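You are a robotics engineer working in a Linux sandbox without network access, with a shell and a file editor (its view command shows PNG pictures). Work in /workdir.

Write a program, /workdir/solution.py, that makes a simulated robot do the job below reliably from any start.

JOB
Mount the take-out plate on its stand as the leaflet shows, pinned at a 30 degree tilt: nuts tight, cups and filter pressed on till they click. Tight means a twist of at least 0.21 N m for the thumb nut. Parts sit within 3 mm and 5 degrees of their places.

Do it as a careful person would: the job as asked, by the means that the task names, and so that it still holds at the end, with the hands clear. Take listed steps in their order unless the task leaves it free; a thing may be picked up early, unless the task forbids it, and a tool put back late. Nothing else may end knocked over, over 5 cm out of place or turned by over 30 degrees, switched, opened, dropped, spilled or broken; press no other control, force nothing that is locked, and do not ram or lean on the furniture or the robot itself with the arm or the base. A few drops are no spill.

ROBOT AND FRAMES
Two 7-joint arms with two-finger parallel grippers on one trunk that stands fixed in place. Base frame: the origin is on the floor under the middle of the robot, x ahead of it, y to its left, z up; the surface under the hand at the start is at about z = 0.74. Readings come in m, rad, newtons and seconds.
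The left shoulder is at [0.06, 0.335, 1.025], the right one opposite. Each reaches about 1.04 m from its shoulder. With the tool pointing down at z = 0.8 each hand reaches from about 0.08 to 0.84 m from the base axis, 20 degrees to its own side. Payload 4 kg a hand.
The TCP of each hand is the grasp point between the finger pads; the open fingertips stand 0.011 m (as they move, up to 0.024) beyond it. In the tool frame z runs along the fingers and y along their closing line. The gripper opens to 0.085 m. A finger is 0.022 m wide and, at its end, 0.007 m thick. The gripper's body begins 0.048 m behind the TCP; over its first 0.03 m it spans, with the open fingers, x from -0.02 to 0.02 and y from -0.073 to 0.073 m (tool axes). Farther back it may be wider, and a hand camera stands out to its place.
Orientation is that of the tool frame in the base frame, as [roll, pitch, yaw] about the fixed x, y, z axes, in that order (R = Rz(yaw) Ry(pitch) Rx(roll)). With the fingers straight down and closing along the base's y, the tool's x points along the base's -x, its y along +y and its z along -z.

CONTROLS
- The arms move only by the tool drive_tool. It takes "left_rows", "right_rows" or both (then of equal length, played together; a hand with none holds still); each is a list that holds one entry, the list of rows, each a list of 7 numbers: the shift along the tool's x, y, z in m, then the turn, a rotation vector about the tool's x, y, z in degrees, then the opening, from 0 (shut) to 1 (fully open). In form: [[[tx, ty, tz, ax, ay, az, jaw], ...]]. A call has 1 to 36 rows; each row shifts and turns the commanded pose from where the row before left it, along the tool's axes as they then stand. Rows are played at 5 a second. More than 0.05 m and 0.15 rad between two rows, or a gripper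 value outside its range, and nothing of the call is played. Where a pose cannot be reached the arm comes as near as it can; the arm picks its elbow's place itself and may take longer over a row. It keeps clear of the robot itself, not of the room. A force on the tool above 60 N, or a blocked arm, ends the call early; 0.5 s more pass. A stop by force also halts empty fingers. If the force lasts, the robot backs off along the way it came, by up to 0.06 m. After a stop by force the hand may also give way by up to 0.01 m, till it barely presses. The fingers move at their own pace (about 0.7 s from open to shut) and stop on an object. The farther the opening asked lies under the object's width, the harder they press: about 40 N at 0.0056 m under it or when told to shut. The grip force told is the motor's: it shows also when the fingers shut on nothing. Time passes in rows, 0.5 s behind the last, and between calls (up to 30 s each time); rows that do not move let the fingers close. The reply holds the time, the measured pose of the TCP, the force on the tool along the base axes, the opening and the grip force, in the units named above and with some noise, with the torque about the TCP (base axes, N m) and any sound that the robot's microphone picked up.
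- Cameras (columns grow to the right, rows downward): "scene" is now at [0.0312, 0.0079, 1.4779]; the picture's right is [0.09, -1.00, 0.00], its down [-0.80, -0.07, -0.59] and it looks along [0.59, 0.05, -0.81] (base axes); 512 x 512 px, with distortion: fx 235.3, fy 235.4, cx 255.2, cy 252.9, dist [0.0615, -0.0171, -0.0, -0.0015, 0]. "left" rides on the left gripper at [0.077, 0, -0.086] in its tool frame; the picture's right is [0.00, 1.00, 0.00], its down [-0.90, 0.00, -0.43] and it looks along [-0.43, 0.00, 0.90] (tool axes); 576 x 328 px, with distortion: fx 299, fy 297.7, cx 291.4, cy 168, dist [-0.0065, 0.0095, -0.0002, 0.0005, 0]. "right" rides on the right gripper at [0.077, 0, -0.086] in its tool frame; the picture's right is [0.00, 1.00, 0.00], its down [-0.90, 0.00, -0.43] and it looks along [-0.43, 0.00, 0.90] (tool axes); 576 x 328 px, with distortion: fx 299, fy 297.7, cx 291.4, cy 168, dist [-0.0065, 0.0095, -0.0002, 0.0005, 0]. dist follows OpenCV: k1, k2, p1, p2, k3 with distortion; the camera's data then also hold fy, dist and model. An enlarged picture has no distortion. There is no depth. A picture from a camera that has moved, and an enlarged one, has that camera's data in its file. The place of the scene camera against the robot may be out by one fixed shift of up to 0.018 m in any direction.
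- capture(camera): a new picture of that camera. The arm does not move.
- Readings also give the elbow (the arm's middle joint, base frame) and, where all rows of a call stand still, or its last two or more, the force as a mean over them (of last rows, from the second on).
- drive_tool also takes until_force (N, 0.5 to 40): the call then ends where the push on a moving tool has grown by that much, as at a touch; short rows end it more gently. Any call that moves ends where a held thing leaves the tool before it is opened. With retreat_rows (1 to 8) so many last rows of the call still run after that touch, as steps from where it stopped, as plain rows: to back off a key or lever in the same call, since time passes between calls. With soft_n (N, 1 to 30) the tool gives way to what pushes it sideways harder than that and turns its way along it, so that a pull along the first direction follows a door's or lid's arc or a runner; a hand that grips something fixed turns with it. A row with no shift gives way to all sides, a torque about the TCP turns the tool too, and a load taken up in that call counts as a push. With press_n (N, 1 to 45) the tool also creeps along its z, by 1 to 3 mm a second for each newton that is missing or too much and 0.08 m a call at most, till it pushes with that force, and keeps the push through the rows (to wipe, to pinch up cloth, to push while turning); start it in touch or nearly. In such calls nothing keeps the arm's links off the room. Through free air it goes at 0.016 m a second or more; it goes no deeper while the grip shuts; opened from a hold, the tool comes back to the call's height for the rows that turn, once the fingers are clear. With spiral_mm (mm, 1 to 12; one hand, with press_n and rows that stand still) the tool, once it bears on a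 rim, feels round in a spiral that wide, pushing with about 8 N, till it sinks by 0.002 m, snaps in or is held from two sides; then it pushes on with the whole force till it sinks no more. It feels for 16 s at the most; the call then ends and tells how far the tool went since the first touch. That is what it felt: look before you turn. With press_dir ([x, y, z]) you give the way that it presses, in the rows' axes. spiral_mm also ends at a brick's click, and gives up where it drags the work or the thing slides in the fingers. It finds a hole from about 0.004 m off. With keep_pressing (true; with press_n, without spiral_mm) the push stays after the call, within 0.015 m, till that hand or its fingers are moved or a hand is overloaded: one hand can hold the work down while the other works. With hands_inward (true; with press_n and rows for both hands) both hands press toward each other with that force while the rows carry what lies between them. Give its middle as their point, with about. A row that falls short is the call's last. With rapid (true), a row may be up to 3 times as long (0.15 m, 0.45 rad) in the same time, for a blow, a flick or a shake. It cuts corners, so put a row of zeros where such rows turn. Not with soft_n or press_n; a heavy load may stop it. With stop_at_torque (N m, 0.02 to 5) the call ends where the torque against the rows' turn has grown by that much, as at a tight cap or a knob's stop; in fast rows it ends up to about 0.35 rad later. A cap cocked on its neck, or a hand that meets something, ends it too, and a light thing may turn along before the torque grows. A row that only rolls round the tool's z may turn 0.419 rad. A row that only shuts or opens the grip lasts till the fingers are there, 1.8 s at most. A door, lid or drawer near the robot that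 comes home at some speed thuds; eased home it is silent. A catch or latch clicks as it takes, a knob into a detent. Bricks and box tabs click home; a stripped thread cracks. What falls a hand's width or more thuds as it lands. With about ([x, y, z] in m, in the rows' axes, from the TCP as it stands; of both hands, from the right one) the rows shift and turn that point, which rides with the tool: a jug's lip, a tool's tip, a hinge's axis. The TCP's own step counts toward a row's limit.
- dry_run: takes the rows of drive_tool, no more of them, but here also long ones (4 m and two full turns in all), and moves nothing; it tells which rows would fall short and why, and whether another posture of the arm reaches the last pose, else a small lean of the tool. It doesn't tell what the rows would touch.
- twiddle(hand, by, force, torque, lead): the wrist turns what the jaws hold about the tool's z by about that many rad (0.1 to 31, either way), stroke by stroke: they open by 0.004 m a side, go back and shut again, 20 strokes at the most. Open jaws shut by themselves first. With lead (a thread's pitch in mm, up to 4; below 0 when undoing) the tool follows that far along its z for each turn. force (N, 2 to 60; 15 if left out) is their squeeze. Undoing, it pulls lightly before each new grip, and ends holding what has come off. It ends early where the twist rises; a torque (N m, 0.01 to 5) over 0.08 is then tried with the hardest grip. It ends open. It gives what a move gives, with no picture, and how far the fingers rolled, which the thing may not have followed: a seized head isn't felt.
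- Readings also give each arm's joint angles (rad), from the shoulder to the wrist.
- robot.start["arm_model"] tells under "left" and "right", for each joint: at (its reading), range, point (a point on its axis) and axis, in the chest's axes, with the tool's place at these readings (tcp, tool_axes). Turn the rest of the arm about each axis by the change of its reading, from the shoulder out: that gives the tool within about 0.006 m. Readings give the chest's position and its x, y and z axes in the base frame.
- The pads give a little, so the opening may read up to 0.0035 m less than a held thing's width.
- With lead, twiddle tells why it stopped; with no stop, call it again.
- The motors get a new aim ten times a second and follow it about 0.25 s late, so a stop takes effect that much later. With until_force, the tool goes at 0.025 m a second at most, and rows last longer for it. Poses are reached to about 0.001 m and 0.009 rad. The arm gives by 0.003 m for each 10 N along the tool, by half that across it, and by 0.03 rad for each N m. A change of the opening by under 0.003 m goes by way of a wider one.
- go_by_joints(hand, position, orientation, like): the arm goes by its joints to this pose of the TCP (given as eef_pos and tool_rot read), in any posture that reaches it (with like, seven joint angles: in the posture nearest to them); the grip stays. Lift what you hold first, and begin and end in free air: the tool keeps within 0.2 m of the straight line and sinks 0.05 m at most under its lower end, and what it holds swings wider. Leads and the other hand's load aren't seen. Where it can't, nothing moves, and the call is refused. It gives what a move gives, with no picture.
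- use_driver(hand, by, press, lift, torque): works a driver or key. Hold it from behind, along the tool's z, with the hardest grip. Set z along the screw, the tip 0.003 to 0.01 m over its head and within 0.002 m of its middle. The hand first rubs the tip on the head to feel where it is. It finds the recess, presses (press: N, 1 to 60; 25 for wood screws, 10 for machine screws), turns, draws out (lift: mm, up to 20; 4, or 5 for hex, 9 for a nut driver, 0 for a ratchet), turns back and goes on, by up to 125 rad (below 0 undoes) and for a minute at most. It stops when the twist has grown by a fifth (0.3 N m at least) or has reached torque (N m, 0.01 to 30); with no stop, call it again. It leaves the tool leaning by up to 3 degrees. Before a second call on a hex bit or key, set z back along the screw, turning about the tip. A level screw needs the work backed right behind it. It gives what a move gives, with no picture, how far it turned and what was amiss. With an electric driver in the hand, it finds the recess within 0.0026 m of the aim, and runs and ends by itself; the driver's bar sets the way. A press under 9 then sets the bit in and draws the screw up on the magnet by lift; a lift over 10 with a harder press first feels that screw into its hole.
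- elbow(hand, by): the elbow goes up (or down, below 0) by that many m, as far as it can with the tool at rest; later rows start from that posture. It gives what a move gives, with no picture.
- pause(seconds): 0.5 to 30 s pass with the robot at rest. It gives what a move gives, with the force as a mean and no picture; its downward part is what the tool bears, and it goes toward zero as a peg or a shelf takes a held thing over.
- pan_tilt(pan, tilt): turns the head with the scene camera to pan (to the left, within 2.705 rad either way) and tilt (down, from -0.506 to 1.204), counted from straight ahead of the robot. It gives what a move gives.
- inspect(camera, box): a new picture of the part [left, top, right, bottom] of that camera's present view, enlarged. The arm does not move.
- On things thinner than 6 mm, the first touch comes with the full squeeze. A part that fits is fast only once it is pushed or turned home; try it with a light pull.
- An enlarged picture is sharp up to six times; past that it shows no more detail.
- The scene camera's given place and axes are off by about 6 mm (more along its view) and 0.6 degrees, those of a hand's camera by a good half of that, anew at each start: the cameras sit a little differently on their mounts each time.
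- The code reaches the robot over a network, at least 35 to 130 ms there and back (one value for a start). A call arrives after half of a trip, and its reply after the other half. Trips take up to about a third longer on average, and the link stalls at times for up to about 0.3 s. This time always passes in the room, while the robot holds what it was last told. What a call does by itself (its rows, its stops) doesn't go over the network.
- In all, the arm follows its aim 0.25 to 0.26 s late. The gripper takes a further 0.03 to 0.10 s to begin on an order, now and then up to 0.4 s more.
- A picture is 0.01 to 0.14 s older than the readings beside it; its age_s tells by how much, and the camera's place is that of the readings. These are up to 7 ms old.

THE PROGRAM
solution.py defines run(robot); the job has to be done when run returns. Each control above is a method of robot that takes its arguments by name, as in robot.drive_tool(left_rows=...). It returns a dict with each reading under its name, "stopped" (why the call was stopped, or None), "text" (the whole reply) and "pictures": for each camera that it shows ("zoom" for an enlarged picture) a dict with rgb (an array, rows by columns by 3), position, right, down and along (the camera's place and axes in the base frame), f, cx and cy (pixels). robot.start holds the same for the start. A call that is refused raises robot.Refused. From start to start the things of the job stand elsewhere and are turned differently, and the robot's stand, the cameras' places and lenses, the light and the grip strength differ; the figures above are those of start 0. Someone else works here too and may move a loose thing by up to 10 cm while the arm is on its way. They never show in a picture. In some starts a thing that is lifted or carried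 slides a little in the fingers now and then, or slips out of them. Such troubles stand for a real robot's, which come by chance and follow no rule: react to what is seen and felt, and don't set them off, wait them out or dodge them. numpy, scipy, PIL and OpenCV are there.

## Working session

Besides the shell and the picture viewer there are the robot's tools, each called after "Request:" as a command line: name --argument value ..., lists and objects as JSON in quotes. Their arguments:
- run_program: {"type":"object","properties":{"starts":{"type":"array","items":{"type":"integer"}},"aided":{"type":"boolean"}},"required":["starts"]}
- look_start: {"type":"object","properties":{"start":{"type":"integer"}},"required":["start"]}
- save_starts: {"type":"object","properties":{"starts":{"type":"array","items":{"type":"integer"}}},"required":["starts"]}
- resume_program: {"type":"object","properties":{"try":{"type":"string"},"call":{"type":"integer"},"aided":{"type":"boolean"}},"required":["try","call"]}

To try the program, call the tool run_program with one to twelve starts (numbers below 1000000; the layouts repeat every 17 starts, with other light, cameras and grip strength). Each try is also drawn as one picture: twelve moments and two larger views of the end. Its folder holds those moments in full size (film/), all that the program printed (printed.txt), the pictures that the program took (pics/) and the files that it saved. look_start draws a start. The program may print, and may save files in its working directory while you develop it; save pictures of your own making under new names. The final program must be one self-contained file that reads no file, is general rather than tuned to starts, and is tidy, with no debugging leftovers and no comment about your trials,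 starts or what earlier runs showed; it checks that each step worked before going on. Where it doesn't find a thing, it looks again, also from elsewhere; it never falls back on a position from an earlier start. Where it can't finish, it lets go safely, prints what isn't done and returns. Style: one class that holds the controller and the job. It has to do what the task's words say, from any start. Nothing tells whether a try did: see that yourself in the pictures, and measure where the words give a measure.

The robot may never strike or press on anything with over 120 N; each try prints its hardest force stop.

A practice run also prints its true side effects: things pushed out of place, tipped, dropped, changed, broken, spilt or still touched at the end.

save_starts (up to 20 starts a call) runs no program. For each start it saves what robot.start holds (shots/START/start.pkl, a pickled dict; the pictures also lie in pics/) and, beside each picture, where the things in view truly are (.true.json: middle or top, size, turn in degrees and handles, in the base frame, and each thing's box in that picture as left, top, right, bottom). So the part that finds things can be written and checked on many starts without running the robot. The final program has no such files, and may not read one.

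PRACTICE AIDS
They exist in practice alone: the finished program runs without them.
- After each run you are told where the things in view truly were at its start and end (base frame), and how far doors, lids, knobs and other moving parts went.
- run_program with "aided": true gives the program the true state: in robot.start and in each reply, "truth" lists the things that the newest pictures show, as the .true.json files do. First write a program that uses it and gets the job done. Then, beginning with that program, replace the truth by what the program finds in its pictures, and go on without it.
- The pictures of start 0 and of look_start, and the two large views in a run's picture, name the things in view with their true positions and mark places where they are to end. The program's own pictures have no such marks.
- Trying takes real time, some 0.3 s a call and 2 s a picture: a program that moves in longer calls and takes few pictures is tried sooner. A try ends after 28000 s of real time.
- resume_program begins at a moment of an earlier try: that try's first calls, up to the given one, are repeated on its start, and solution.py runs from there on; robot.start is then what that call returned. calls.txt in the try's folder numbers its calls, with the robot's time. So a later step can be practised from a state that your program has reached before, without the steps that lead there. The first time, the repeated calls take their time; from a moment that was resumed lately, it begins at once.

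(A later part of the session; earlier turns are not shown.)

```bash
cd /workdir && cat src/e_motion.py src/f_looking.py
```

```text
# ---------------------------------------------------------------- the controller and the job

TRIES = 6
CELLS = grid(range(-220, 381, 10), range(-640, 641, 10), (0,)).reshape(-1, 129, 3)
SURVEY = np.vstack([grid((-90, 140), (-520, -300, 300, 520), (0,)), grid((-130, 130), (0,), (0,))])


class Job:
    """One arm works at a time, while the other waits to its side. A RuntimeError is a setback."""

    def __init__(self, robot):
        self.robot, self.state, self.lenses = robot, robot.start, robot.start["pictures"]
        chest = placed(1000 * np.array(self.state["chest position"]),
                       Rotation.from_matrix(np.transpose(self.state["chest axes"])))
        self.arms = {hand: make_arm(self.state["arm_model"][hand], chest, self.tool(hand)) for hand in HANDS}
        self.mounts, self.tones, self.plans = {}, {}, {}
        self.hand, self.aim, self.opening = HANDS[0], self.tool(HANDS[0]), FULL_GAP
        self.held, self.way_out, self.clicked = None, None, False
        self.stand, self.tilt, self.leaflet = None, 0.0, None
        self.sightings, self.done, self.bare = [], [], np.zeros(CELLS.shape[:2], np.uint8)
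        self.attempt, self.dice = 0, np.random.default_rng(0)

    # ------------------------------------------------------------ readings and plain moves

    def tool(self, hand=None):
        hand = hand or self.hand
        return placed(1000 * np.array(self.state[hand + "_eef_pos"]),
                      Rotation.from_euler("xyz", self.state[hand + "_tool_rot"]))

    def angles(self, hand=None):
        return np.array(self.state[(hand or self.hand) + "_joint angles"])

    def gap(self):
        return 1000 * self.state[self.hand + "_finger_gap"]

    def command(self, control, **arguments):
        """Calls a control that moves the robot, and tells why it stopped, if it did."""
        try:
            self.state = getattr(self.robot, control)(**arguments)
        except self.robot.Refused as refusal:
            raise RuntimeError(f"the robot refused a move ({refusal})") from refusal
        self.clicked |= bool(re.search(r"heard:.*(click|snap)", self.state["text"]))
        if self.held and self.opening == 0 and self.gap() < 3:
            self.aim = self.tool()
            raise RuntimeError(f"the {self.held.kind.name} slipped out of the fingers")
        return self.state["stopped"]

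    def drive(self, steps, **options):
        rows = [[*map(float, step[:3] / 1000), *map(float, np.degrees(step[3:])), float(self.opening / FULL_GAP)]
                for step in steps]
        return self.command("drive_tool", **{self.hand + "_rows": [rows]}, **options)

    def open_to(self, gap):
        if gap != self.opening:
            self.opening = min(gap, FULL_GAP)
            self.drive(np.zeros((1, 6)))

    def follow(self, poses, **options):
        """Drives through the poses, a row for each; tells why the tool stopped, if it did."""
        for first in range(0, len(poses), 36):
            path = [self.aim, *poses[first:first + 36]]
            stopped = self.drive([to_step(inv(a) @ b) for a, b in zip(path, path[1:])], **options)
            self.aim = self.tool() if stopped else path[-1]
            if stopped:
                return stopped
        return None

    def slide(self, pose, stride, **options):
        """Goes straight to a pose, in rows of about a stride."""
        return self.follow(spaced([self.aim, pose], stride, 0.1), **options)

    def go(self, pose, angles):
        """One move by the joints."""
        yaw = np.arctan2(pose[Y, X], pose[X, X])
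        rest = turn(Z, -np.degrees(yaw)) @ pose
        orientation = [np.arctan2(-rest[Y, Z], rest[Y, Y]), np.arctan2(-rest[Z, X], rest[X, X]), yaw]
        stopped = self.command("go_by_joints", hand=self.hand, position=(pose[:3, 3] / 1000).tolist(),
                               orientation=[float(a) for a in orientation], like=angles.tolist())
        self.aim = self.tool() if stopped else pose
        if stopped or norm(self.tool()[:3, 3] - pose[:3, 3]) > 10:
            raise RuntimeError(f"the arm did not arrive ({stopped})")

    # ------------------------------------------------------------ moves through the room

    def place_of(self, seat):
        return cradle_on(self.stand, self.tilt) @ seat.pose

    def fixtures(self, without=None):
        """The stand with all that is mounted on it, and the leaflet; the stand's base comes first."""
        solids = stand_solids(self.stand, self.tilt)
        for seat in self.done:
            solids += [] if seat is without else part_solids(seat.kind, self.place_of(seat))
        if self.leaflet is not None:
            solids.append(block(self.leaflet @ LEAFLET_LEAN, (-4, -216, 4), (12, 216, 305)))
        return solids

    def room(self, floor=0.0):
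        """The table, raised by floor, the head's pole, the wall and the leaflet's prop."""
        solids = [block(np.eye(4), (-3000, -3000, 0), (3000, 3000, TABLE + floor)), HEAD_POLE]
        if self.stand is not None:
            solids.append(block(self.stand, (420, -2000, 0), (900, 2000, 2000)))
        if self.leaflet is not None:
            solids.append(block(self.leaflet @ LEAFLET_LEAN, (-8, -220, -10), (170, 220, 310)))
        return solids

    def solids(self, floor=0.0):
        return self.room(floor) + ([] if self.stand is None else self.fixtures())

    def litter(self, but):
        """The room that the loose parts take up, but for one at a point."""
        return [drum(shift(*seen.point[:2], TABLE), seen.kind.radius + 8, 0, CLUTTER) for seen in self.sightings
                if seen.trust > 0.3 and norm(seen.point - but) > seen.kind.radius + 25]

    def other_arm(self, hand):
        other = HANDS[hand == HANDS[0]]
        frames = joint_frames(self.arms[other], self.angles(other))
        return [drum(shift(*p), 70, -70, 70) for p in link_points(frames)] + [drum(frames[7], 115, -320, 35)]

    def balls(self):
        """The balls that cover the working hand and its load."""
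        balls = hand_balls(self.gap())
        return np.vstack([balls, part_balls(self.held.kind, self.held.pose)]) if self.held else balls

    def room_along(self, first, last, solids):
        """The least clearance of the arm and its load on the straight way between two postures."""
        frames = joint_frames(self.arms[self.hand], np.linspace(first, last, int(abs(last - first).max() / 0.02) + 2))
        return min(clearance(frames[7], self.balls(), solids).min(), distance(link_points(frames), solids).min() - 65)

    def route(self, goal):
        """Postures that lead to the goal clear of everything known."""
        arm, start, solids = self.arms[self.hand], self.angles(), self.solids(CLUTTER) + self.other_arm(self.hand)
        nodes = [start, goal]
        for angles in (start, goal, (start + goal) / 2):
            tool = joint_frames(arm, angles)[7]
            inward = unit((arm.shoulder - tool[:3, 3]) * (1, 1, 0))
            for away in (70 * UP, -70 * tool[:3, Z], 160 * UP + 40 * inward, 260 * UP + 140 * inward):
                nodes.append(solve_joints(arm, shift(*away + 15 * self.attempt * self.dice.normal(size=3)) @ tool, angles))
        room = [self.room_along(node, node, solids) for node in nodes]
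        queue, reached = [(0.0, True, [0])], set()
        while queue:
            cost, checked, way = heapq.heappop(queue)
            here = way[-1]
            if here in reached:
                continue
            if not checked:
                least = self.room_along(nodes[way[-2]], nodes[here], solids)
                if least > min(12, room[way[-2]] - 2, room[here] - 2):
                    tight = max(0, 15 - least) / 4 * norm(nodes[here] - nodes[way[-2]])
                    heapq.heappush(queue, (cost + tight, True, way))
            elif here == 1:
                return [nodes[k] for k in way[1:]]
            else:
                reached.add(here)
                for k, node in enumerate(nodes):
                    if k == 1 or room[k] > min(4, room[here]):
                        heapq.heappush(queue, (cost + 0.5 + norm(node - nodes[here]), False, way + [k]))
        raise RuntimeError("there is no clear way for the arm")

    def travel(self, pose, angles):
        """Goes to a pose in legs so short that the robot keeps to the way that was checked."""
        arm, legs = self.arms[self.hand], self.route(angles)
        while legs:
            tools = joint_frames(arm, np.linspace(self.angles(), legs[0], 15))[7]
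            path = tools[:, :3, 3]
            if (norm(path - np.linspace(path[0], path[-1], 15), axis=1).max() > 150
                    or path[:, Z].min() < path[[0, -1], Z].min() - 30):
                legs.insert(0, (self.angles() + legs[0]) / 2)
            else:
                self.go(tools[-1] if len(legs) > 1 else pose, legs.pop(0))

    def raised(self, path):
        """A tool's path lifted just clear of everything, and its cost: high, awkward or near the table's edge is bad."""
        lifts = np.arange(0, 301, 10)
        solids = self.solids(TRAYS) + self.litter(self.held.origin[:3, 3]) + self.other_arm(self.hand)
        solids += [drum(shift(*arm.shoulder), 100, -400, 100) for arm in self.arms.values()]
        room = clearance(shift(z=lifts)[:, None] @ path, self.balls(), solids).min(-1)
        spans = norm(path[:, None, :3, 3] - path[:, :3, 3], axis=-1)
        blocked = room < np.minimum(8, (room[0, [0, -1]] - 2 + spans[:, [0, -1]] / 10).min(1))
        needed = (blocked * (lifts[:, None] + 10)).max(0)
        path = shift(z=(needed - np.maximum(1.5 * spans - 25, 0)).max(1)) @ path
        x, _, height = carry(inv(self.stand), path[:, :3, 3]).T
        strain = min(self.effort(self.hand, path)[1].max(), 20)
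        cost = height.max() + np.mean(height + np.maximum(-110 - x, 0)) + np.trace(spans, 1) / 20 + 20 * strain
        return path, np.inf if blocked[-1].any() else cost

    def convey(self, pose, angles):
        """Takes a load to a pose at a gentle pace, low and over the table, turning the way that the wrist allows."""
        tools = joint_frames(self.arms[self.hand], np.linspace(self.angles(), angles, 30))[7]
        twist = np.degrees(sum(to_step(inv(a) @ b)[3 + Z] for a, b in zip(tools, tools[1:])))
        step, shares = to_step(inv(self.aim) @ pose @ turn(Z, -twist)), np.linspace(0, 1, 60)
        path = np.array([self.aim @ from_step(step * share) for share in shares]) @ turn(Z, twist * shares)
        first, last = carry(inv(self.stand), path[[0, -1], :3, 3])
        beside, options = 195 + self.held.kind.radius, []
        for lane in ((), (-60,), (-90,), (-120,)):
            detour = grid(lane, np.clip([first[Y], last[Y]], -beside, beside), [TRAYS])
            corners = carry(self.stand, [first, *detour, last])
            ends = np.cumsum([0, *norm(np.diff(corners, axis=0), axis=1)])
            path[:, :3, 3] = np.transpose([np.interp(shares * ends[-1], ends, values) for values in corners.T])
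            options.append(self.raised(path))
        path, cost = min(options, key=lambda pair: pair[1])
        if np.isfinite(cost) and (stopped := self.follow(spaced([self.aim, *path, pose], 20, 0.12))):
            raise RuntimeError(f"the arm did not arrive ({stopped})")
        if apart(self.tool(), pose) > 4:
            self.travel(pose, angles)

    def hover(self, tool, way):
        """Goes to the start of the way in to a tool pose, in the posture that suits that pose."""
        above, angles = shift(*way) @ tool, self.effort(self.hand, tool[None], self.angles() if self.held else None)[0]
        angles = solve_joints(self.arms[self.hand], above, angles[0])
        if self.held:
            self.convey(above, angles)
        else:
            self.travel(above, angles)

    def back_off(self):
        """Leaves the work along the way that the hand came."""
        way, self.way_out = self.way_out, None
        if way is not None:
            self.aim = self.tool()
            self.slide(shift(*way) @ self.aim, 15)

    def park(self):
        arm = self.arms[self.hand]
        side = np.sign(arm.shoulder[Y])
        poses = shift(*arm.shoulder + (130, 340 * side, 115)) @ turn(Z, np.arange(0, 360, 30)) @ turn(Y, 180)
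        angles, cost = self.effort(self.hand, poses)
        if norm(self.tool()[:3, 3] - poses[0, :3, 3]) > 20:
            self.travel(poses[cost.argmin()], angles[cost.argmin()])

    def use(self, hand):
        if hand != self.hand:
            self.park()
            self.hand, self.aim = hand, self.tool(hand)
            self.opening = min(self.gap(), FULL_GAP)

    def effort(self, hand, tools, loaded=None):
        """Postures for tool poses and their costs; a hand keeps near the posture in which it took its load.

        After a setback chance has a say, so that other ways are tried.
        """
        near, tie = (self.angles(hand), 0.2) if loaded is None else (loaded, 1.0)
        angles, cost = postures(self.arms[hand], tools, near, tie)
        cost[distance(link_points(joint_frames(self.arms[hand], angles)), self.room(CLUTTER)).min(0) < 80] = np.inf
        return angles, cost + 0.6 * self.attempt * self.dice.random(len(cost))

    # ------------------------------------------------------------ looking

    def camera(self):
        return self.tool() @ self.mounts.get(self.hand, CAMERA_MOUNT)

    def develop(self, picture):
        view = make_view(picture, self.camera(), finger_solids(self.tool(), self.gap()))
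        if self.hand in self.tones:
            sort_colours(view, self.tones[self.hand], self.fixtures()[1:])
        return view

    def frame(self):
        """All that the working hand's camera shows."""
        view = self.develop(self.robot.capture(camera=self.hand)["pictures"][self.hand])
        if self.hand in self.tones and not self.held:
            self.take_stock(view)
        return view

    def zoom(self, kind, point):
        """A picture enlarged to suit a part at a point."""
        if kind is PLATE:
            return self.frame()
        lens, (x, y, z) = self.lenses[self.hand], np.maximum(carry(inv(self.camera()), point), (-np.inf, -np.inf, 50))
        size = np.array(np.shape(lens["rgb"])[1::-1])
        half = size / 2 * min((kind.length + 45) * lens["f"] / z / size[1], 0.6)
        middle = np.clip(np.array([x, y]) * lens["f"] / z + (lens["cx"], lens["cy"]), half, size - half)
        box = [round(float(edge)) for edge in np.r_[middle - half, middle + half]]
        return self.develop(self.robot.inspect(camera=self.hand, box=box)["pictures"]["zoom"])

    def viewpoint(self, hand, target, reach, slope, unlike):
        """The cost, hand, tool pose and posture of the best view of a point, other than the given views."""
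        azimuth, slopes, roll = grid(range(0, 360, 30), (10, 25, 38, 50, 62), range(0, 360, 30)).T
        cameras = shift(*target) @ turn(Z, azimuth) @ turn(Y, 180 - slopes) @ turn(Z, roll) @ shift(z=-reach)
        tools = cameras @ inv(CAMERA_MOUNT)
        angles, cost = self.effort(hand, tools)
        cost += abs(slopes - slope) / 25 + angle_between(tools[:, :3, Z], -UP) / 120 + 0.8 * (hand != self.hand)
        cost += 6 * hidden(target + 14 * grid((-1, 1), (-1, 1), (0,))[:, None], cameras[:, :3, 3], self.fixtures()).mean(0)
        for view in unlike:
            cost += np.maximum(0, 45 - angle_between(cameras[:, :3, Z], view.camera[:3, Z])) / 12
            cost += np.maximum(0, 70 - angle_between(cameras[:, :3, X], view.camera[:3, X])) / 70
        cost[clearance(tools, hand_balls(FULL_GAP), self.solids(CLUTTER)).min(-1) < 20] = np.inf
        best = cost.argmin()
        return cost[best], hand, tools[best], angles[best]

    def look(self, target, reach, slope, unlike=(), hands=None):
        """A hand camera's view of a point, or None where no hand gets there."""
        cost, hand, tool, angles = min(self.viewpoint(hand, target, reach, slope, unlike) for hand in hands or self.mounts)
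        if np.isinf(cost):
            return None
        self.use(hand)
        self.travel(tool, angles)
        self.open_to(FULL_GAP)
        return self.frame()

    def find_stand(self):
        """Finds the stand and the leaflet roughly, with the head's camera."""
        for hand in HANDS:
            self.use(hand)
            self.park()
        for pan in (self.state["head pan, tilt"][0], 0, 0.7, -0.7):
            self.command("pan_tilt", pan=pan, tilt=0.8 + 0.04 * self.attempt)
            picture = self.robot.capture(camera="scene")["pictures"]["scene"]
            axes = np.transpose([picture[axis] for axis in ("right", "down", "along")])
            view = make_view(picture, placed(1000 * np.array(picture["position"]), Rotation.from_matrix(axes)))
            self.stand = spot_stand(view)
            self.leaflet = None if self.stand is None else spot_leaflet(view, self.stand)
            if self.leaflet is not None:
                return
        raise RuntimeError("the stand and its leaflet are not to be seen")

    def calibrate(self, hand):
        """Finds how a hand's camera sits on it, and the stand exactly."""
        views, tools = [], []
        for point in carry(self.stand, [(0, 150, 125), (-120, 0, 30), (0, -150, 125), (60, 0, 110)]):
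            if view := self.look(point, 300, 38, views, [hand]):
                views.append(view)
                tools.append(self.tool())
        if len(views) > 2:
            stand = match_stand(views, self.stand, 45, 6)[0]
            mount, stand, share = fit_mount(views, tools, stand, self.tilt, (20, 20, 0.05, 0.01, 0.01, 5))
            if share < 0.38:
                raise RuntimeError(f"the {hand} camera's pictures do not fit the stand")
            self.leaflet = shift(*(stand - self.stand)[:3, 3]) @ self.leaflet
            self.stand = stand @ from_step(to_step(inv(stand) @ self.stand) * len(self.mounts) / 2)
            self.mounts[hand], self.tones[hand] = mount, table_tone(views, stand)
            for view in views:
                sort_colours(view, self.tones[hand], self.fixtures()[1:])
                self.take_stock(view)

    def take_stock(self, view):
        """Notes where the table is bare, and what looks like a loose part."""
        pixels = project(view, carry(self.stand, CELLS))
        seen = sample(view.free, pixels) > 0.99
        self.bare[seen] = sample(view.colours["table"], pixels)[seen] > 0.3
        for sighting in self.sightings:
            sighting.trust *= 1 - 0.7 * sample(view.colours["table"], project(view, sighting.point[None]))[0]
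        for kind in KINDS:
            for pixel in part_spots(view, kind):
                point = at_height(view, pixel, kind.mark + 4)
                local, scale = carry(inv(self.stand), point), pixels_per_mm(view, point)
                if scale > 0.55 and norm(CELLS[..., :2] - local[:2], axis=-1).min() < 10:
                    attached = kind in (DOWEL, CUP) and patch_length(view, kind.colour, pixel) > 7.2 * kind.radius * scale
                    self.sighting(kind, point).trust += scale * (0.02 if attached else 1)

    def sighting(self, kind, point):
        for known in self.sightings:
            if known.kind is kind and norm(known.point - point) < 12 + kind.radius:
                known.point = point
                return known
        self.sightings.append(SimpleNamespace(kind=kind, point=point, trust=0.0, failures=0))
        return self.sightings[-1]

    def examine(self, kind, point):
        """Looks from two sides at what was sighted near a point; gives the part, if it is one."""
        frames, views, pixels = [], [], []
        for leeway in (130, 35):
            frame = self.look(point, 205 + kind.radius / 2, 30, frames)
            seen = [(at_height(frame, pixel, kind.mark + 4), pixel) for pixel in (part_spots(frame, kind) if frame else ())]
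            if seen := [pair for pair in seen if norm(pair[0] - point) < leeway]:
                point, pixel = min(seen, key=lambda pair: norm(pair[0] - point))
            elif frame and frames:
                pixel = project(frame, point)
            else:
                return None
            frames.append(frame)
            pixels.append(pixel)
            views.append(frame if kind is PLATE else self.zoom(kind, point))
        if kind is PLATE:
            pose = settle(views, kind, spot_plate(frames[0]), self.fixtures(), rise=10, rock=4)[0]
        else:
            low = np.mean([at_height(frame, pixel, kind.width / 2) for frame, pixel in zip(frames, pixels)], axis=0)
            pose = guess_part(views, kind, (crossing(frames, pixels), low), self.fixtures())
        score = credit(views, kind, pose, self.fixtures())
        self.note("examine", kind=kind, pose=pose, score=score, views=views)
        if score < kind.credible:
            return None
        return SimpleNamespace(kind=kind, pose=pose, frames=frames, sighting=self.sighting(kind, point))

    def find(self, kind):
        """Examines the likely sightings of a part, searches the table for more, and last tries the unlikely ones."""
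        places, tried = list(carry(self.stand, SURVEY)), set()
        while True:
            odds = [(seen.trust / 20 ** seen.failures, k) for k, seen in enumerate(self.sightings)
                    if seen.kind is kind and k not in tried]
            likelihood, best = max(odds, default=(0, None))
            if likelihood > (0.4 if places else 0.03 / (1 + self.attempt) ** 4):
                if part := self.examine(kind, self.sightings[best].point):
                    return part
                tried.add(best)
                self.sightings[best].failures += 1
            elif places:
                places.sort(key=lambda place: norm(place - self.tool()[:3, 3]))
                self.look(places.pop(0), 350, 10 + 20 * (self.attempt % 3))
            else:
                raise RuntimeError(f"no loose {kind.name} is to be seen")

    def check_hold(self):
        """Looks at how the held part sits in the fingers now, and allows for it where it has slid."""
        kind, believed = self.held.kind, self.tool() @ self.held.pose
        view = self.zoom(kind, carry(believed, kind.length / 2 * UP))
        pose, share = fit_held(view, kind, believed, self.tool() @ shift(z=fingertip(self.gap()) - 4))
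        self.note("hold", kind=kind, pose=pose, prior=believed, score=share, views=[view])
        self.held.pose = inv(self.tool()) @ pose
        if share < 0.15 or angle_between(pose[:3, Z], believed[:3, Z]) > 25:
            raise RuntimeError(f"the {kind.name} sits askew in the fingers")

    def in_place(self, seat):
        """Whether a part is to be seen true on its seat, from where the hand is or else from two other sides."""
        kind, place, views = seat.kind, self.place_of(seat), []
        point = carry(place, kind.mark * UP)
        while len(views) < 3 and (not views or self.look(point, 205 + kind.radius / 2, 35, views)):
            views.append(view := self.zoom(kind, point))
            pose, share = fit_part([view], kind, place, (1, 1, 2, 2, 2, 0.3), (3, 2, 2, 1.5, 1, 1), self.fixtures(seat))
            body = beyond_outline(view, kind, pose, 5) < 0
            coloured = np.sum(view.all_colours[kind.colour] * view.clear * body) / (np.sum(body) + 5)
            self.note("seated", kind=kind, pose=pose, prior=place, score=share, views=[view], more=(round(coloured, 2), round(apart(pose, place), 1)))
            if share > 0.3 and coloured > 0.2 and apart(pose, place) < 4.5:
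                *lean, spin = np.degrees(to_step(inv(place) @ pose)[3:])
                return abs(spin) < 0.4 and (norm(lean) < 3.7 or kind is PIN)
        return False
```

```bash
cd /workdir && cat src/g_handling.py
```

```text
    # ------------------------------------------------------------ choosing how to hold a part

    def rate(self, hand, tools, ways, gap, solids, part=None, loaded=None):
        """Postures and costs for working at tool poses, coming and going along the ways; minds what lies round a part."""
        balls, costs = hand_balls(gap) * (1, 1, 1, 1.1), np.full(tools.shape[:-2], np.inf)
        angles = np.zeros(costs.shape + (7,))
        path = shift(*np.moveaxis(np.multiply.outer([0, 0.3, 1], np.broadcast_to(ways, costs.shape + (3,))), -1, 0)) @ tools
        slant = angle_between(tools[..., :3, Z], -UP)
        keep = (clearance(tools, balls, solids[:1]).min(-1) > 1.2) & (slant < STEEPEST)
        if keep.any():
            angles[keep], cost = self.effort(hand, tools[keep], None if loaded is None else (angles + loaded)[keep])
            costs[keep] = 0.6 * cost + 0.3 * self.effort(hand, path[-1, keep], angles[keep])[1] + (slant[keep] / 60) ** 4
        keep = np.isfinite(costs)
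        if keep.any():
            room = clearance(path[:, keep], balls, solids).min(0)
            costs[keep] += np.where(room.min(-1) > 1.2, np.maximum(6 + balls[:, 3] / 3 - room, 0).sum(-1) / 25, np.inf)
        if keep.any() and part:
            lifts = shift(*np.multiply.outer(np.linspace(0, 1, 6), ways[keep]).T)
            room = clearance(lifts, part_balls(part.kind, part.pose), self.fixtures()[1:]).min(-1)
            costs[keep] += np.where(room.min(1) > min(3, room[0, 0] - 1), 0, np.inf)
            costs[keep] += np.maximum(0, -clearance(path[:, keep], balls, self.litter(part.sighting.point)).min((0, 2))) / 2
            lowest = carry(path[:2, keep], balls[:, :3]) - balls[:, 3:] * UP
            costs[keep] += crowding(part.frames, lowest).mean(0) @ (0.4 + balls[:, 3] / 10)
        return angles, costs

    def choose(self, costs):
        """Takes the hand that has the cheapest of some options, and tells which option that is."""
        hand = min(costs, key=lambda hand: costs[hand].min() + (hand != self.hand))
        if np.isinf(costs[hand].min()):
            raise RuntimeError("no hand gets there")
        self.use(hand)
        return costs[hand].argmin()

    def best_carry(self, hand, part, grips, goal):
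        """The cheapest way for a hand to take a part with one of the grips to one of a goal's poses."""
        kind, upright = part.kind, abs(part.pose[Z, Z]) > 0.7
        spins = turn(Z, np.arange(0, 360, 15 if upright and kind is not PLATE else 180))
        tools = part.pose @ spins @ grips.poses[:, None]
        pegged = part.pose[Z, Z] > 0.7 and (kind is DOWEL or abs(part.pose[Z, 3] - SUPPORTS[1]) < 1)
        ways = np.broadcast_to(lifting(part.pose[:3, Z] if pegged else -tools[..., :3, Z]), tools.shape[:2] + (3,))
        angles, taking = self.rate(hand, tools, ways, grips.width + 10, self.solids(), part)
        taking += grips.costs[:, None]
        order = np.argsort(taking.min(1))
        chosen = order[:max(np.isfinite(taking).any(1).sum(), 1)]
        if not goal.final:
            suits = workable(stances(kind) @ grips.poses[chosen, None], grips.width)
            chosen = chosen[np.unique(np.c_[grips.leans[chosen], suits], axis=0, return_index=True)[1]]
        totals = taking[chosen].min(1)[:, None] + goal.costs + 0.5 * (hand != self.hand)
        totals += self.rate(hand, goal.poses @ grips.poses[chosen, None], goal.way, grips.width + 6, self.solids(),
                            loaded=angles[chosen, taking[chosen].argmin(1), None])[1]
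        k, target = np.unravel_index(totals.argmin(), totals.shape)
        best = chosen[k], taking[chosen[k]].argmin()
        return SimpleNamespace(cost=totals.min(), hand=hand, pose=part.pose @ spins[best[1]], grip=grips.poses[best[0]],
                               width=grips.width, way=ways[best], goal=goal, target=goal.poses[target])

    def seating(self, seat):
        """The goal of a part's seat, at every spin that fits."""
        poses = self.place_of(seat) @ turn(Z, np.arange(0, 360, 180 if seat.kind is PLATE else 15))
        return SimpleNamespace(poses=poses, costs=np.zeros(len(poses)), way=(seat.stroke + 45) * poses[0, :3, Z], final=True)

    def resting(self, seat, near):
        """The goal of a bare spot of the table where a seat's part is easy to take again, best standing."""
        kind, cells = seat.kind, CELLS[::3, ::3].reshape(-1, 3)

        def rates(tools):
            ways = lifting(-tools[..., :3, Z])
            return np.array([self.rate(hand, tools, ways, kind.width + 10, self.solids())[1] for hand in self.mounts])

        elbow_room = 10 * cv2.distanceTransform(np.pad(self.bare, 1), cv2.DIST_L2, 5)[1:-1:3, 1:-1:3].ravel()
        points, elbow_room = carry(self.stand, cells[elbow_room > 35]), elbow_room[elbow_room > 35]
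        spots = shift(*points.T)[:, None] @ turn(Z, np.arange(0, 360, 30))
        tools = spots[:, ::2, None] @ shift(z=10) @ turn(Y, [180, 225]) @ shift(z=-25)
        costs = rates(tools).clip(0, 9).mean(2).sum(2).min(0)
        costs += (norm(points - near, axis=1) + norm(points - self.stand[:3, 3], axis=1)) / 400
        costs += np.maximum(0, 80 - elbow_room) / 15
        best = np.argsort(costs)[:15]
        poses = spots[best, :, None] @ stances(kind)
        costs = costs[best, None, None] + angle_between(poses[..., :3, Z], self.place_of(seat)[:3, Z]) / 30
        costs += (np.inf if kind is PIN else 2, 9, 9, 30)
        standing, lying = np.split(rates(poses[:, :, :3, None] @ righting_holds(kind)), [1], axis=3)
        righting = lying if kind is PIN else lying + standing.min((1, 2), keepdims=True)
        costs[..., 1:3] += righting.min((0, 3, 4), initial=18)[..., None]
        return SimpleNamespace(poses=poses.reshape(-1, 4, 4), costs=costs.ravel(), way=LIFT * UP, final=False)

    def plan(self, part, seat):
        """How to take a part to its seat or else, where it lies badly for that, to a better spot."""
        kind, plans = part.kind, []
        stages = [(holds(kind, kind.leans[:2]), True, 4.5)]
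        stages += [(holds(kind, kind.leans[2:]), True, 11)] if kind.leans[2:] else []
        stages += [(holds(kind, range(0, 166, 15)), False, 29), (end_holds(kind), False, 0)] if kind is not PLATE else []
        for grips, direct, fair in stages:
            goal = self.seating(seat) if direct else self.resting(seat, part.pose[:3, 3])
            plans += [self.best_carry(hand, part, grips, goal) for hand in self.mounts]
            plan = min(plans, key=lambda plan: plan.cost)
            if plan.cost < fair + self.attempt / 2:
                break
        self.note("plan", plan=plan, plans=plans)
        return plan

    # ------------------------------------------------------------ handling parts

    def grip(self, tool, way, width):
        """Goes in gently to a tool pose, and shuts the fingers on something that wide."""
        self.way_out = way
        self.slide(shift(*way / 2) @ tool, 15)
        if self.slide(tool, 4, until_force=6):
            raise RuntimeError("the fingers met something on their way")
        self.open_to(0)
        if abs(self.gap() - width) > 3:
            raise RuntimeError("the fingers did not close on the part")

    def pick(self, part, plan):
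        """Makes sure that the part still lies there, and lifts it."""
        kind = part.kind
        self.use(plan.hand)
        self.open_to(plan.width + 10)
        self.hover(plan.pose @ plan.grip, plan.way)
        view = self.zoom(kind, carry(plan.pose, kind.length / 2 * UP))
        pose = settle([view], kind, plan.pose, self.fixtures(), rise=0.02, rock=0.05)[0]
        self.note("again", kind=kind, pose=pose, prior=plan.pose, score=credit([view], kind, pose, self.fixtures()), views=[view])
        if credit([view], kind, pose, self.fixtures()) < kind.credible - 0.1 or apart(pose, plan.pose) > 6:
            raise RuntimeError(f"the {kind.name} is no longer where it was")
        self.grip(pose @ plan.grip, plan.way, plan.width)
        grip = plan.grip @ shift(*to_step(inv(pose @ plan.grip) @ self.tool())[:3] * (1, 0, 1))
        self.held = SimpleNamespace(kind=kind, pose=inv(grip), origin=pose)
        self.sightings = [sighting for sighting in self.sightings if sighting is not part.sighting]
        self.slide(shift(*plan.way) @ self.aim, 12)
        self.way_out = None

    def let_go(self):
        self.held = None
        if self.opening == 0:
            self.open_to(self.gap() + 6)
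        self.back_off()

    def put_down(self, target):
        """Lowers the held part till it touches, and leaves it there."""
        kind = self.held.kind
        self.hover(target @ inv(self.held.pose), LIFT * UP)
        with contextlib.suppress(RuntimeError):
            self.check_hold()
        self.slide(shift(z=LIFT / 2) @ target @ inv(self.held.pose), 5, until_force=4)
        self.lower()
        self.sighting(kind, carry(target, kind.mark * UP)).trust = 99

    def lower(self):
        self.way_out = LIFT * UP
        self.slide(shift(z=TABLE - self.aim[Z, 3]) @ self.aim, 1.5, until_force=4)
        self.let_go()

    def set_aside(self):
        """Puts the plate back where it lay, or any other held part on a bare spot."""
        kind, target = self.held.kind, self.held.origin
        if kind is not PLATE:
            goal = self.resting(next(seat for seat in SEATS if seat.kind is kind), self.tool()[:3, 3])
            tools = goal.poses @ inv(self.held.pose)
            costs = goal.costs + self.rate(self.hand, tools, goal.way, self.gap() + 6, self.solids(-10), loaded=self.angles())[1]
            target = goal.poses[costs.argmin()]
        self.put_down(target)

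    def rake(self, part):
        """Pushes a part that no hand can take toward more room, with the shut fingertips."""
        kind, middle = part.kind, carry(part.pose, part.kind.length / 2 * UP)
        heading, azimuth, slope, spin, aside = grid(*[range(0, 360, 45)] * 2, (0, 15, 30, 45), range(0, 360, 90), (-7, 0, 7)).T
        tracks = shift(*middle[:2] - self.stand[:2, 3], underside(kind, part.pose) + 4 - TABLE) @ self.stand @ turn(Z, heading)
        tips = shift(np.array([[-20], [15], [50]]) - kind.length / 2, aside, 11 * np.sin(np.radians(slope)))
        strokes = tracks @ tips @ turn(Z, azimuth) @ turn(Y, 180 - slope) @ turn(Z, spin) @ shift(z=-fingertip(0))
        ways, ends = lifting(-strokes[..., :3, Z]), carry(tracks, (50, 0, 2))
        extra = abs(aside) / 2 + slope / 15 + 300 / np.maximum(distance(ends, self.fixtures()), 1)
        extra += 10 * crowding(part.frames, np.array([ends, carry(strokes[0], fingertip(0) * UP)])).sum(0)
        extra += 99 * (carry(inv(self.stand), ends)[:, X] < CELLS[4, 0, X])
        best = self.choose({hand: self.rate(hand, strokes, ways, 0, self.solids())[1].sum(0) + extra for hand in self.mounts})
        self.open_to(0)
        self.hover(strokes[0, best], ways[0, best])
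        self.way_out = ways[0, best]
        if not self.slide(strokes[0, best], 4, until_force=6):
            self.slide(strokes[-1, best], 4, until_force=6)
            self.sighting(kind, ends[best]).trust = 99

    def push(self, axis, force, **options):
        direction = [float(v) for v in -axis @ self.tool()[:3, :3]]
        self.drive(np.zeros((8, 6)), press_n=force, press_dir=direction, **options)

    def insert(self, seat, target, way):
        """Brings the held part home on its seat, feeling for the way in where it lands on a rim."""
        kind, axis = seat.kind, target[:3, Z]
        self.hover(target @ inv(self.held.pose), way)
        self.check_hold()
        home = target @ inv(self.held.pose)

        def proud():
            return (self.tool() - home)[:3, 3] @ axis

        def seated():
            return self.clicked if kind in (FILTER, CUP) else proud() < 2.5 + THREAD * (kind is NUT)

        self.way_out, self.clicked = way, False
        if not self.slide(shift(*(seat.stroke + 12) * axis) @ home, 5, until_force=5):
            self.slide(shift(*-5 * axis) @ home, 2, until_force=5)
        self.note("in", home=home)
        if proud() > seat.stroke + 7:
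            raise RuntimeError(f"something is in the way of the {seat.name}")
        if not seated() and proud() < seat.stroke - 3:
            self.push(axis, 12)
            self.note("in", home=home)
        if not seated():
            self.push(axis, 12, spiral_mm=4)
            self.note("in", home=home)
        if not seated() and kind in (FILTER, CUP):
            self.push(axis, 20)
            self.note("in", home=home)
        if not seated():
            raise RuntimeError(f"the {seat.name} did not go home")
        if kind is NUT and proud() < THREAD / 3:
            raise RuntimeError(f"the {seat.name} does not meet the thread")
        if kind is NUT:
            self.tighten(target)
        self.done.append(seat)
        self.let_go()

    def tighten(self, place):
        """Runs the nut down its stud till the wrist feels it tight; takes it off again where it jams on the way."""
        rolled, whole = 0.0, 2 * np.pi * THREAD / PITCH
        for angle in (7,) + (31,) * 6:
            stopped = self.command("twiddle", hand=self.hand, by=angle, force=20, torque=TIGHT, lead=PITCH)
            self.opening = self.gap()
            rolled += float(re.search(r"fingers rolled: (\S+)", self.state["text"])[1])
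            if stopped and "torque" in stopped:
                if rolled > 0.7 * whole:
                    return
                break
            self.aim = self.tool()
            local = inv(place) @ self.aim
            self.slide(place @ shift(z=local[Z, 3]) @ turn(Z, np.degrees(np.arctan2(local[Y, X], local[X, X]))) @ turn(X, 180), 5)
        self.command("twiddle", hand=self.hand, by=-min(rolled + 7, 31), force=40, lead=-PITCH)
        self.open_to(0)
        raise RuntimeError("the thumb nut does not run down tight")
```

```bash
cd /workdir && cat src/h_job.py; cat dev.py
```

```text
    # ------------------------------------------------------------ the leaflet's steps

    def measure_tilt(self):
        views = []
        for _ in range(2):
            if view := self.look(carry(cradle_on(self.stand, self.tilt) @ LEVER, 120 * UP), 220, 45, views):
                views.append(view)
        tilt, share = spot_tilt(views, self.stand)
        self.note("tilt", tilt=tilt, share=share, views=views)
        if share < 0.25:
            raise RuntimeError("the cradle's tilt cannot be made out")
        self.tilt = tilt

    def tilt_cradle(self):
        """Swings the lever till the cradle stands at its angle."""
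        if self.attempt:
            self.measure_tilt()
        spin, lean = grid(range(0, 360, 30), (-30, 0, 30)).T
        grips = LEVER @ shift(z=92) @ turn(Z, spin) @ turn(Y, 180 - lean) @ shift(z=-fingertip(KNOB_WIDTH))
        arcs = cradle_on(self.stand, np.linspace(self.tilt, TILT, 16))[:, None] @ grips
        ends, solids = arcs[[0, -1]], self.room() + stand_solids(self.stand, TILT)[:-1]
        costs = {hand: self.rate(hand, ends, -70 * ends[..., :3, Z], 45, solids)[1].sum(0) + abs(lean) / 30 for hand in self.mounts}
        arc = arcs[:, self.choose(costs)]
        self.open_to(45)
        self.hover(arc[0], -70 * arc[0, :3, Z])
        self.grip(arc[0], -70 * arc[0, :3, Z], KNOB_WIDTH)
        self.follow(arc[1:], until_force=25)
        self.tilt, self.way_out = TILT, -70 * self.tool()[:3, Z]
        self.let_go()
        self.measure_tilt()
        if abs(self.tilt - TILT) > 2:
            raise RuntimeError(f"the cradle stands at {self.tilt:.0f} degrees")
        self.tilt = TILT

    def mount(self, seat):
        """Fetches a part for a seat, setting it down on the way where it needs another grip."""
        for _ in range(4):
            if seat in self.done:
                break
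            part = self.find(seat.kind)
            plan = self.plans[seat.name] = self.plan(part, seat)
            if np.isinf(plan.cost):
                part.sighting.failures += 1
                self.rake(part)
                continue
            self.pick(part, plan)
            if plan.goal.final:
                self.insert(seat, plan.target, plan.goal.way)
            else:
                self.put_down(plan.target)
        if seat not in self.done:
            raise RuntimeError(f"the {seat.name} needs ever new grips")
        if not self.in_place(seat):
            if seat.kind is not NUT:
                self.take_again(seat)
            raise RuntimeError(f"the {seat.name} does not sit true")

    def take_again(self, seat):
        """Grips a badly seated part as it was fitted, to take it off; for the plate the grip alone may square it."""
        plan = self.plans[seat.name]
        self.use(plan.hand)
        self.open_to(plan.width + 6)
        self.hover(plan.target @ plan.grip, plan.goal.way)
        if seat.kind is not PLATE or self.attempt % 2:
            self.done.remove(seat)
        self.grip(plan.target @ plan.grip, plan.goal.way, plan.width)
        if seat not in self.done:
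            self.held = SimpleNamespace(kind=seat.kind, pose=inv(plan.grip), origin=plan.pose)

    def press_home(self, seat, force):
        """Pushes the pin or a dowel fully in with the shut fingertips, and feels that its head ends where it should."""
        place = self.place_of(seat)
        spin, lean = grid(range(0, 360, 15), (0, -60, -45, 45, 60)).T
        tools = place @ shift(z=seat.kind.length) @ turn(Z, spin) @ turn(Y, 180 - lean)
        tools = tools @ shift(-11 * np.sign(lean), 0, -fingertip(0))
        way, solids = 50 * place[:3, Z], self.room() + self.fixtures(seat)
        tool = tools[self.choose({hand: self.rate(hand, tools, way, 0, solids)[1] + 2 * (lean != 0) for hand in self.mounts})]
        self.open_to(0)
        self.hover(tool, way)
        self.way_out = way
        self.slide(shift(*way / 4) @ tool, 4, until_force=10)
        touched = self.slide(shift(*-way / 2) @ tool, 1, until_force=force + 4 * self.attempt)
        self.note("in", home=tool)
        proud = (self.tool() - tool)[:3, 3] @ place[:3, Z]
        self.back_off()
        if not touched or not -4 < proud < 2:
            raise RuntimeError(f"the {seat.name} is not fully home")

    def step_back(self):
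        self.look(carry(cradle_on(self.stand, TILT), (0, -20, 20)), 260, 30)

    def recover(self):
        """Backs off, and puts down what the hand still holds or notes where it was lost."""
        if self.held and self.opening == 0 and self.gap() > 3:
            self.back_off()
            self.set_aside()
        elif self.held:
            self.sighting(self.held.kind, np.r_[self.tool()[:2, 3], TABLE + 15]).trust = 99
        self.let_go()

    def persist(self, step, *arguments):
        for self.attempt in range(TRIES):
            try:
                self.recover()
                return step(*arguments)
            except RuntimeError as setback:
                print(f"Setback: {setback}.")
                if self.attempt == TRIES - 1:
                    raise

    def work(self):
        """Does the leaflet's steps, and then goes over them again to see that everything still sits."""
        self.persist(self.find_stand)
        for hand in reversed(HANDS):
            self.persist(self.calibrate, hand)
        self.persist(self.tilt_cradle)
        for seat in SEATS:
            self.persist(self.mount, seat)
            if seat.kind in (PIN, DOWEL):
                self.persist(self.press_home, seat, 8 if seat.kind is PIN else 16)
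        self.persist(self.press_home, SEATS[0], 8)
        self.persist(self.step_back)
        for seat in SEATS[2:]:
            self.persist(self.mount, seat)

    def run(self):
        try:
            self.work()
            outcome = "The plate is mounted."
        except RuntimeError as setback:
            missing = ", ".join(seat.name for seat in SEATS if seat not in self.done)
            outcome = f"The job is not done: {setback}. Parts not fitted: {missing or 'none'}."
        with contextlib.suppress(RuntimeError):
            self.recover()
        with contextlib.suppress(RuntimeError):
            if self.held:
                self.lower()
            self.persist(self.park)
        print(outcome)

    def note(self, *a, **k):
        pass


def run(robot):
    Job(robot).run()


import pickle, time, os, traceback
np.set_printoptions(precision=1, suppress=True, linewidth=200)
TRUE = {"index pin": "index pin", "thumb nut": "thumb nut", "dowel": "locating dowel", "filter": "vacuum filter", "cup": "bellows cup", "plate": "take-out plate"}
class Spy:
    def __init__(s, robot): s.r, s.start, s.Refused, s.n, s.truth, s.cradle = robot, robot.start, robot.Refused, 0, [], []
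    def __getattr__(s, name):
        def call(**a):
            s.n += 1; r = getattr(s.r, name)(**a)
            if r.get('truth'):
                s.truth = r['truth']; s.cradle[:] = [t for t in s.truth if 'cradle' in t['name']] or s.cradle
            return r
        return call
def ddd(a, b):
    s = to_step(inv(a) @ b); return np.r_[s[:3], np.degrees(s[3:])]
class Dev(Job):
    def __init__(s, robot):
        s.log = open('log.txt', 'w'); s.rec = open('rec.pkl', 'wb'); s.steps = 0; s.skip = 0; s.t0 = time.time()
        if 'arm_model' in robot.start and not RESUME: super().__init__(Spy(robot))
        else:
            d = pickle.load(open(RESUME, 'rb')); s.__dict__.update(d); s.robot = Spy(robot); s.robot.n = d['n']; s.skip = d['steps'] + EXTRA; s.steps = 0
            s.__dict__.setdefault('plans', {})
            s.done = [x for x in SEATS if x.name in [y.name for y in s.done]]
            for x in s.sightings: x.kind = [k for k in KINDS if k.name == x.kind.name][0]
    def say(s, *a): print(f"#{s.robot.n} {s.state['time']:.0f}s", *a, file=s.log, flush=True)
    def command(s, c, **a):
        try: r = super().command(c, **a)
        except RuntimeError as e: s.say('!', c, e, 'S', carry(inv(s.stand), s.tool()[:3, 3]) if s.stand is not None else '', s.angles(), np.array(a.get('like', [])), 1e3 * np.array(a.get('position', [])), s.state.get('heard')); raise
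        extra = [l[:110] for l in s.state['text'].split('\n') if not l.startswith(('time', 'left', 'right', 'chest', 'head', 'truth', 'stops so far'))]
        s.say('  .', c[:5], s.hand[0], s.tool()[:3, 3], 'F', np.array(s.state[s.hand + '_ft_force']), 'gap', round(s.gap(), 1), {k: v for k, v in a.items() if k in ('until_force', 'press_n', 'spiral_mm')} or '', extra or '')
        return r
    def develop(s, picture):
        v = super().develop(picture)
        pic = {k: x for k, x in picture.items() if k != 'rgb'}; pic['png'] = cv2.imencode('.png', picture['rgb'])[1]
        v.raw = dict(pic=pic, tool=s.tool(), gap=s.gap(), camera=v.camera, tone=s.tones.get(s.hand), hand=s.hand, n=s.robot.n, truth=s.robot.truth)
        return v
    def note(s, tag, **k):
        if 'pose' in k:
            kind = k['kind']; mid = (0, 0, 11 if kind is PLATE else kind.length / 2); c = carry(k['pose'], mid)
            T = [t for t in s.robot.truth if t['name'] == TRUE[kind.name]]; out = ''
            if T:
                t = min(T, key=lambda t: norm(np.array(t['centre']) * 1e3 - c)); k['true'] = t; R = s.tool()[:3, :3] if tag == 'hold' else np.eye(3)
                out = f"err {(c - np.array(t['centre']) * 1e3) @ R} truetilt {t['tilt']}"
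                if 'prior' in k: out += f" priorerr {(carry(k['prior'], mid) - np.array(t['centre']) * 1e3) @ R}"
            s.say(tag, kind.name, 'S', carry(inv(s.stand), c), f"tilt {angle_between(k['pose'][:3, 2], UP):.1f} score {k['score']:.2f}", f"moved {ddd(k['prior'], k['pose'])}" if 'prior' in k else '', out, k.get('more', ''))
            pickle.dump(dict(k, tag=tag, kind=kind.name, views=[v.raw for v in k['views']], fixtures=s.fixtures(), stand=s.stand), s.rec); s.rec.flush()
        elif tag == 'plan':
            p = k['plan']; s.say('plan', p.hand, 'final' if p.goal.final else f'rest {carry(inv(s.stand), p.target[:3, 3])} up {p.target[2, 2]:.0f}', np.array([q.cost for q in k['plans']]), 'lean', round(angle_between(p.grip[:3, 2], -UP)), 'part in tool', inv(p.grip)[:3, 3])
        elif tag == 'in': s.say('in', ddd(k['home'], s.tool()), 'clicked' if s.clicked else '')
        else:
            pickle.dump(dict(k, tag=tag, kind='none', views=[v.raw for v in k.pop('views')], stand=s.stand), s.rec)
            s.say(tag, {a: np.round(b, 2) for a, b in k.items()}, [t.get('now') for t in s.robot.truth if 'cradle' in t['name']])
    def recover(s):
        if s.held and s.gap() < 3 and s.robot.truth:
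            s.robot.capture(camera='scene'); s.say('LOST', [(carry(inv(s.stand), np.array(t['centre']) * 1e3), t['tilt']) for t in s.robot.truth if t['name'] == TRUE[s.held.kind.name] and not 26 < t['tilt'] < 34])
        super().recover()
    def persist(s, step, *a):
        s.steps += 1
        if s.steps <= s.skip: return
        if s.steps > STOP and step.__name__ != 'park': return
        s.say('STEP', s.steps, step.__name__, [getattr(x, 'name', x) for x in a], f'real {time.time() - s.t0:.0f} cpu {time.process_time():.0f}')
        pickle.dump(dict({k: v for k, v in s.__dict__.items() if k not in ('robot', 'log', 'rec', 't0')}, n=s.robot.n, steps=s.steps - 1), open(f'state{s.steps}.pkl', 'wb'))
        r = super().persist(step, *a)
        if step.__name__ in ('calibrate', 'find_stand'): s.say('stand', ddd(np.eye(4), s.stand), [(np.array(t['pivot']) * 1e3) for t in s.robot.truth if 'cradle' in t['name']], len(s.sightings))
        return r
_print = print
def print(*a, **k):
    if 'file' in k or not str(a[0]).startswith('Setback'): _print(*a, **k)
    elif DEV: DEV[0].say(*a)
DEV = []; EXTRA = 0
def run(robot):
    d = Dev(robot); DEV[:] = [d]
    try: d.run()
    except Exception: d.say('CRASH', traceback.format_exc()); raise
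    d.robot.capture(camera='scene'); C = d.robot.cradle
    if C:
        S = shift(C[0]['pivot'][0] * 1e3, C[0]['pivot'][1] * 1e3, 740) @ turn(Z, 45 * round(np.degrees(np.arctan2(d.stand[1, 0], d.stand[0, 0])) / 45)); out = []
        for seat in SEATS:
            c = carry(cradle_on(S, 30) @ seat.pose, (0, 0, 11 if seat.kind is PLATE else seat.kind.length / 2)); T = [t for t in d.robot.truth if t['name'] == TRUE[seat.kind.name]]
            t = min(T, key=lambda t: norm(np.array(t['centre']) * 1e3 - c), default=None)
            out.append(f"{seat.name.split()[-1][:3]} {norm(np.array(t['centre']) * 1e3 - c):.1f}/{t['tilt']}" if t else 'unseen')
        d.say('FINAL', C[0]['now'], *out)
    d.say('END', f'real {time.time() - d.t0:.0f} cpu {time.process_time():.0f}')
```

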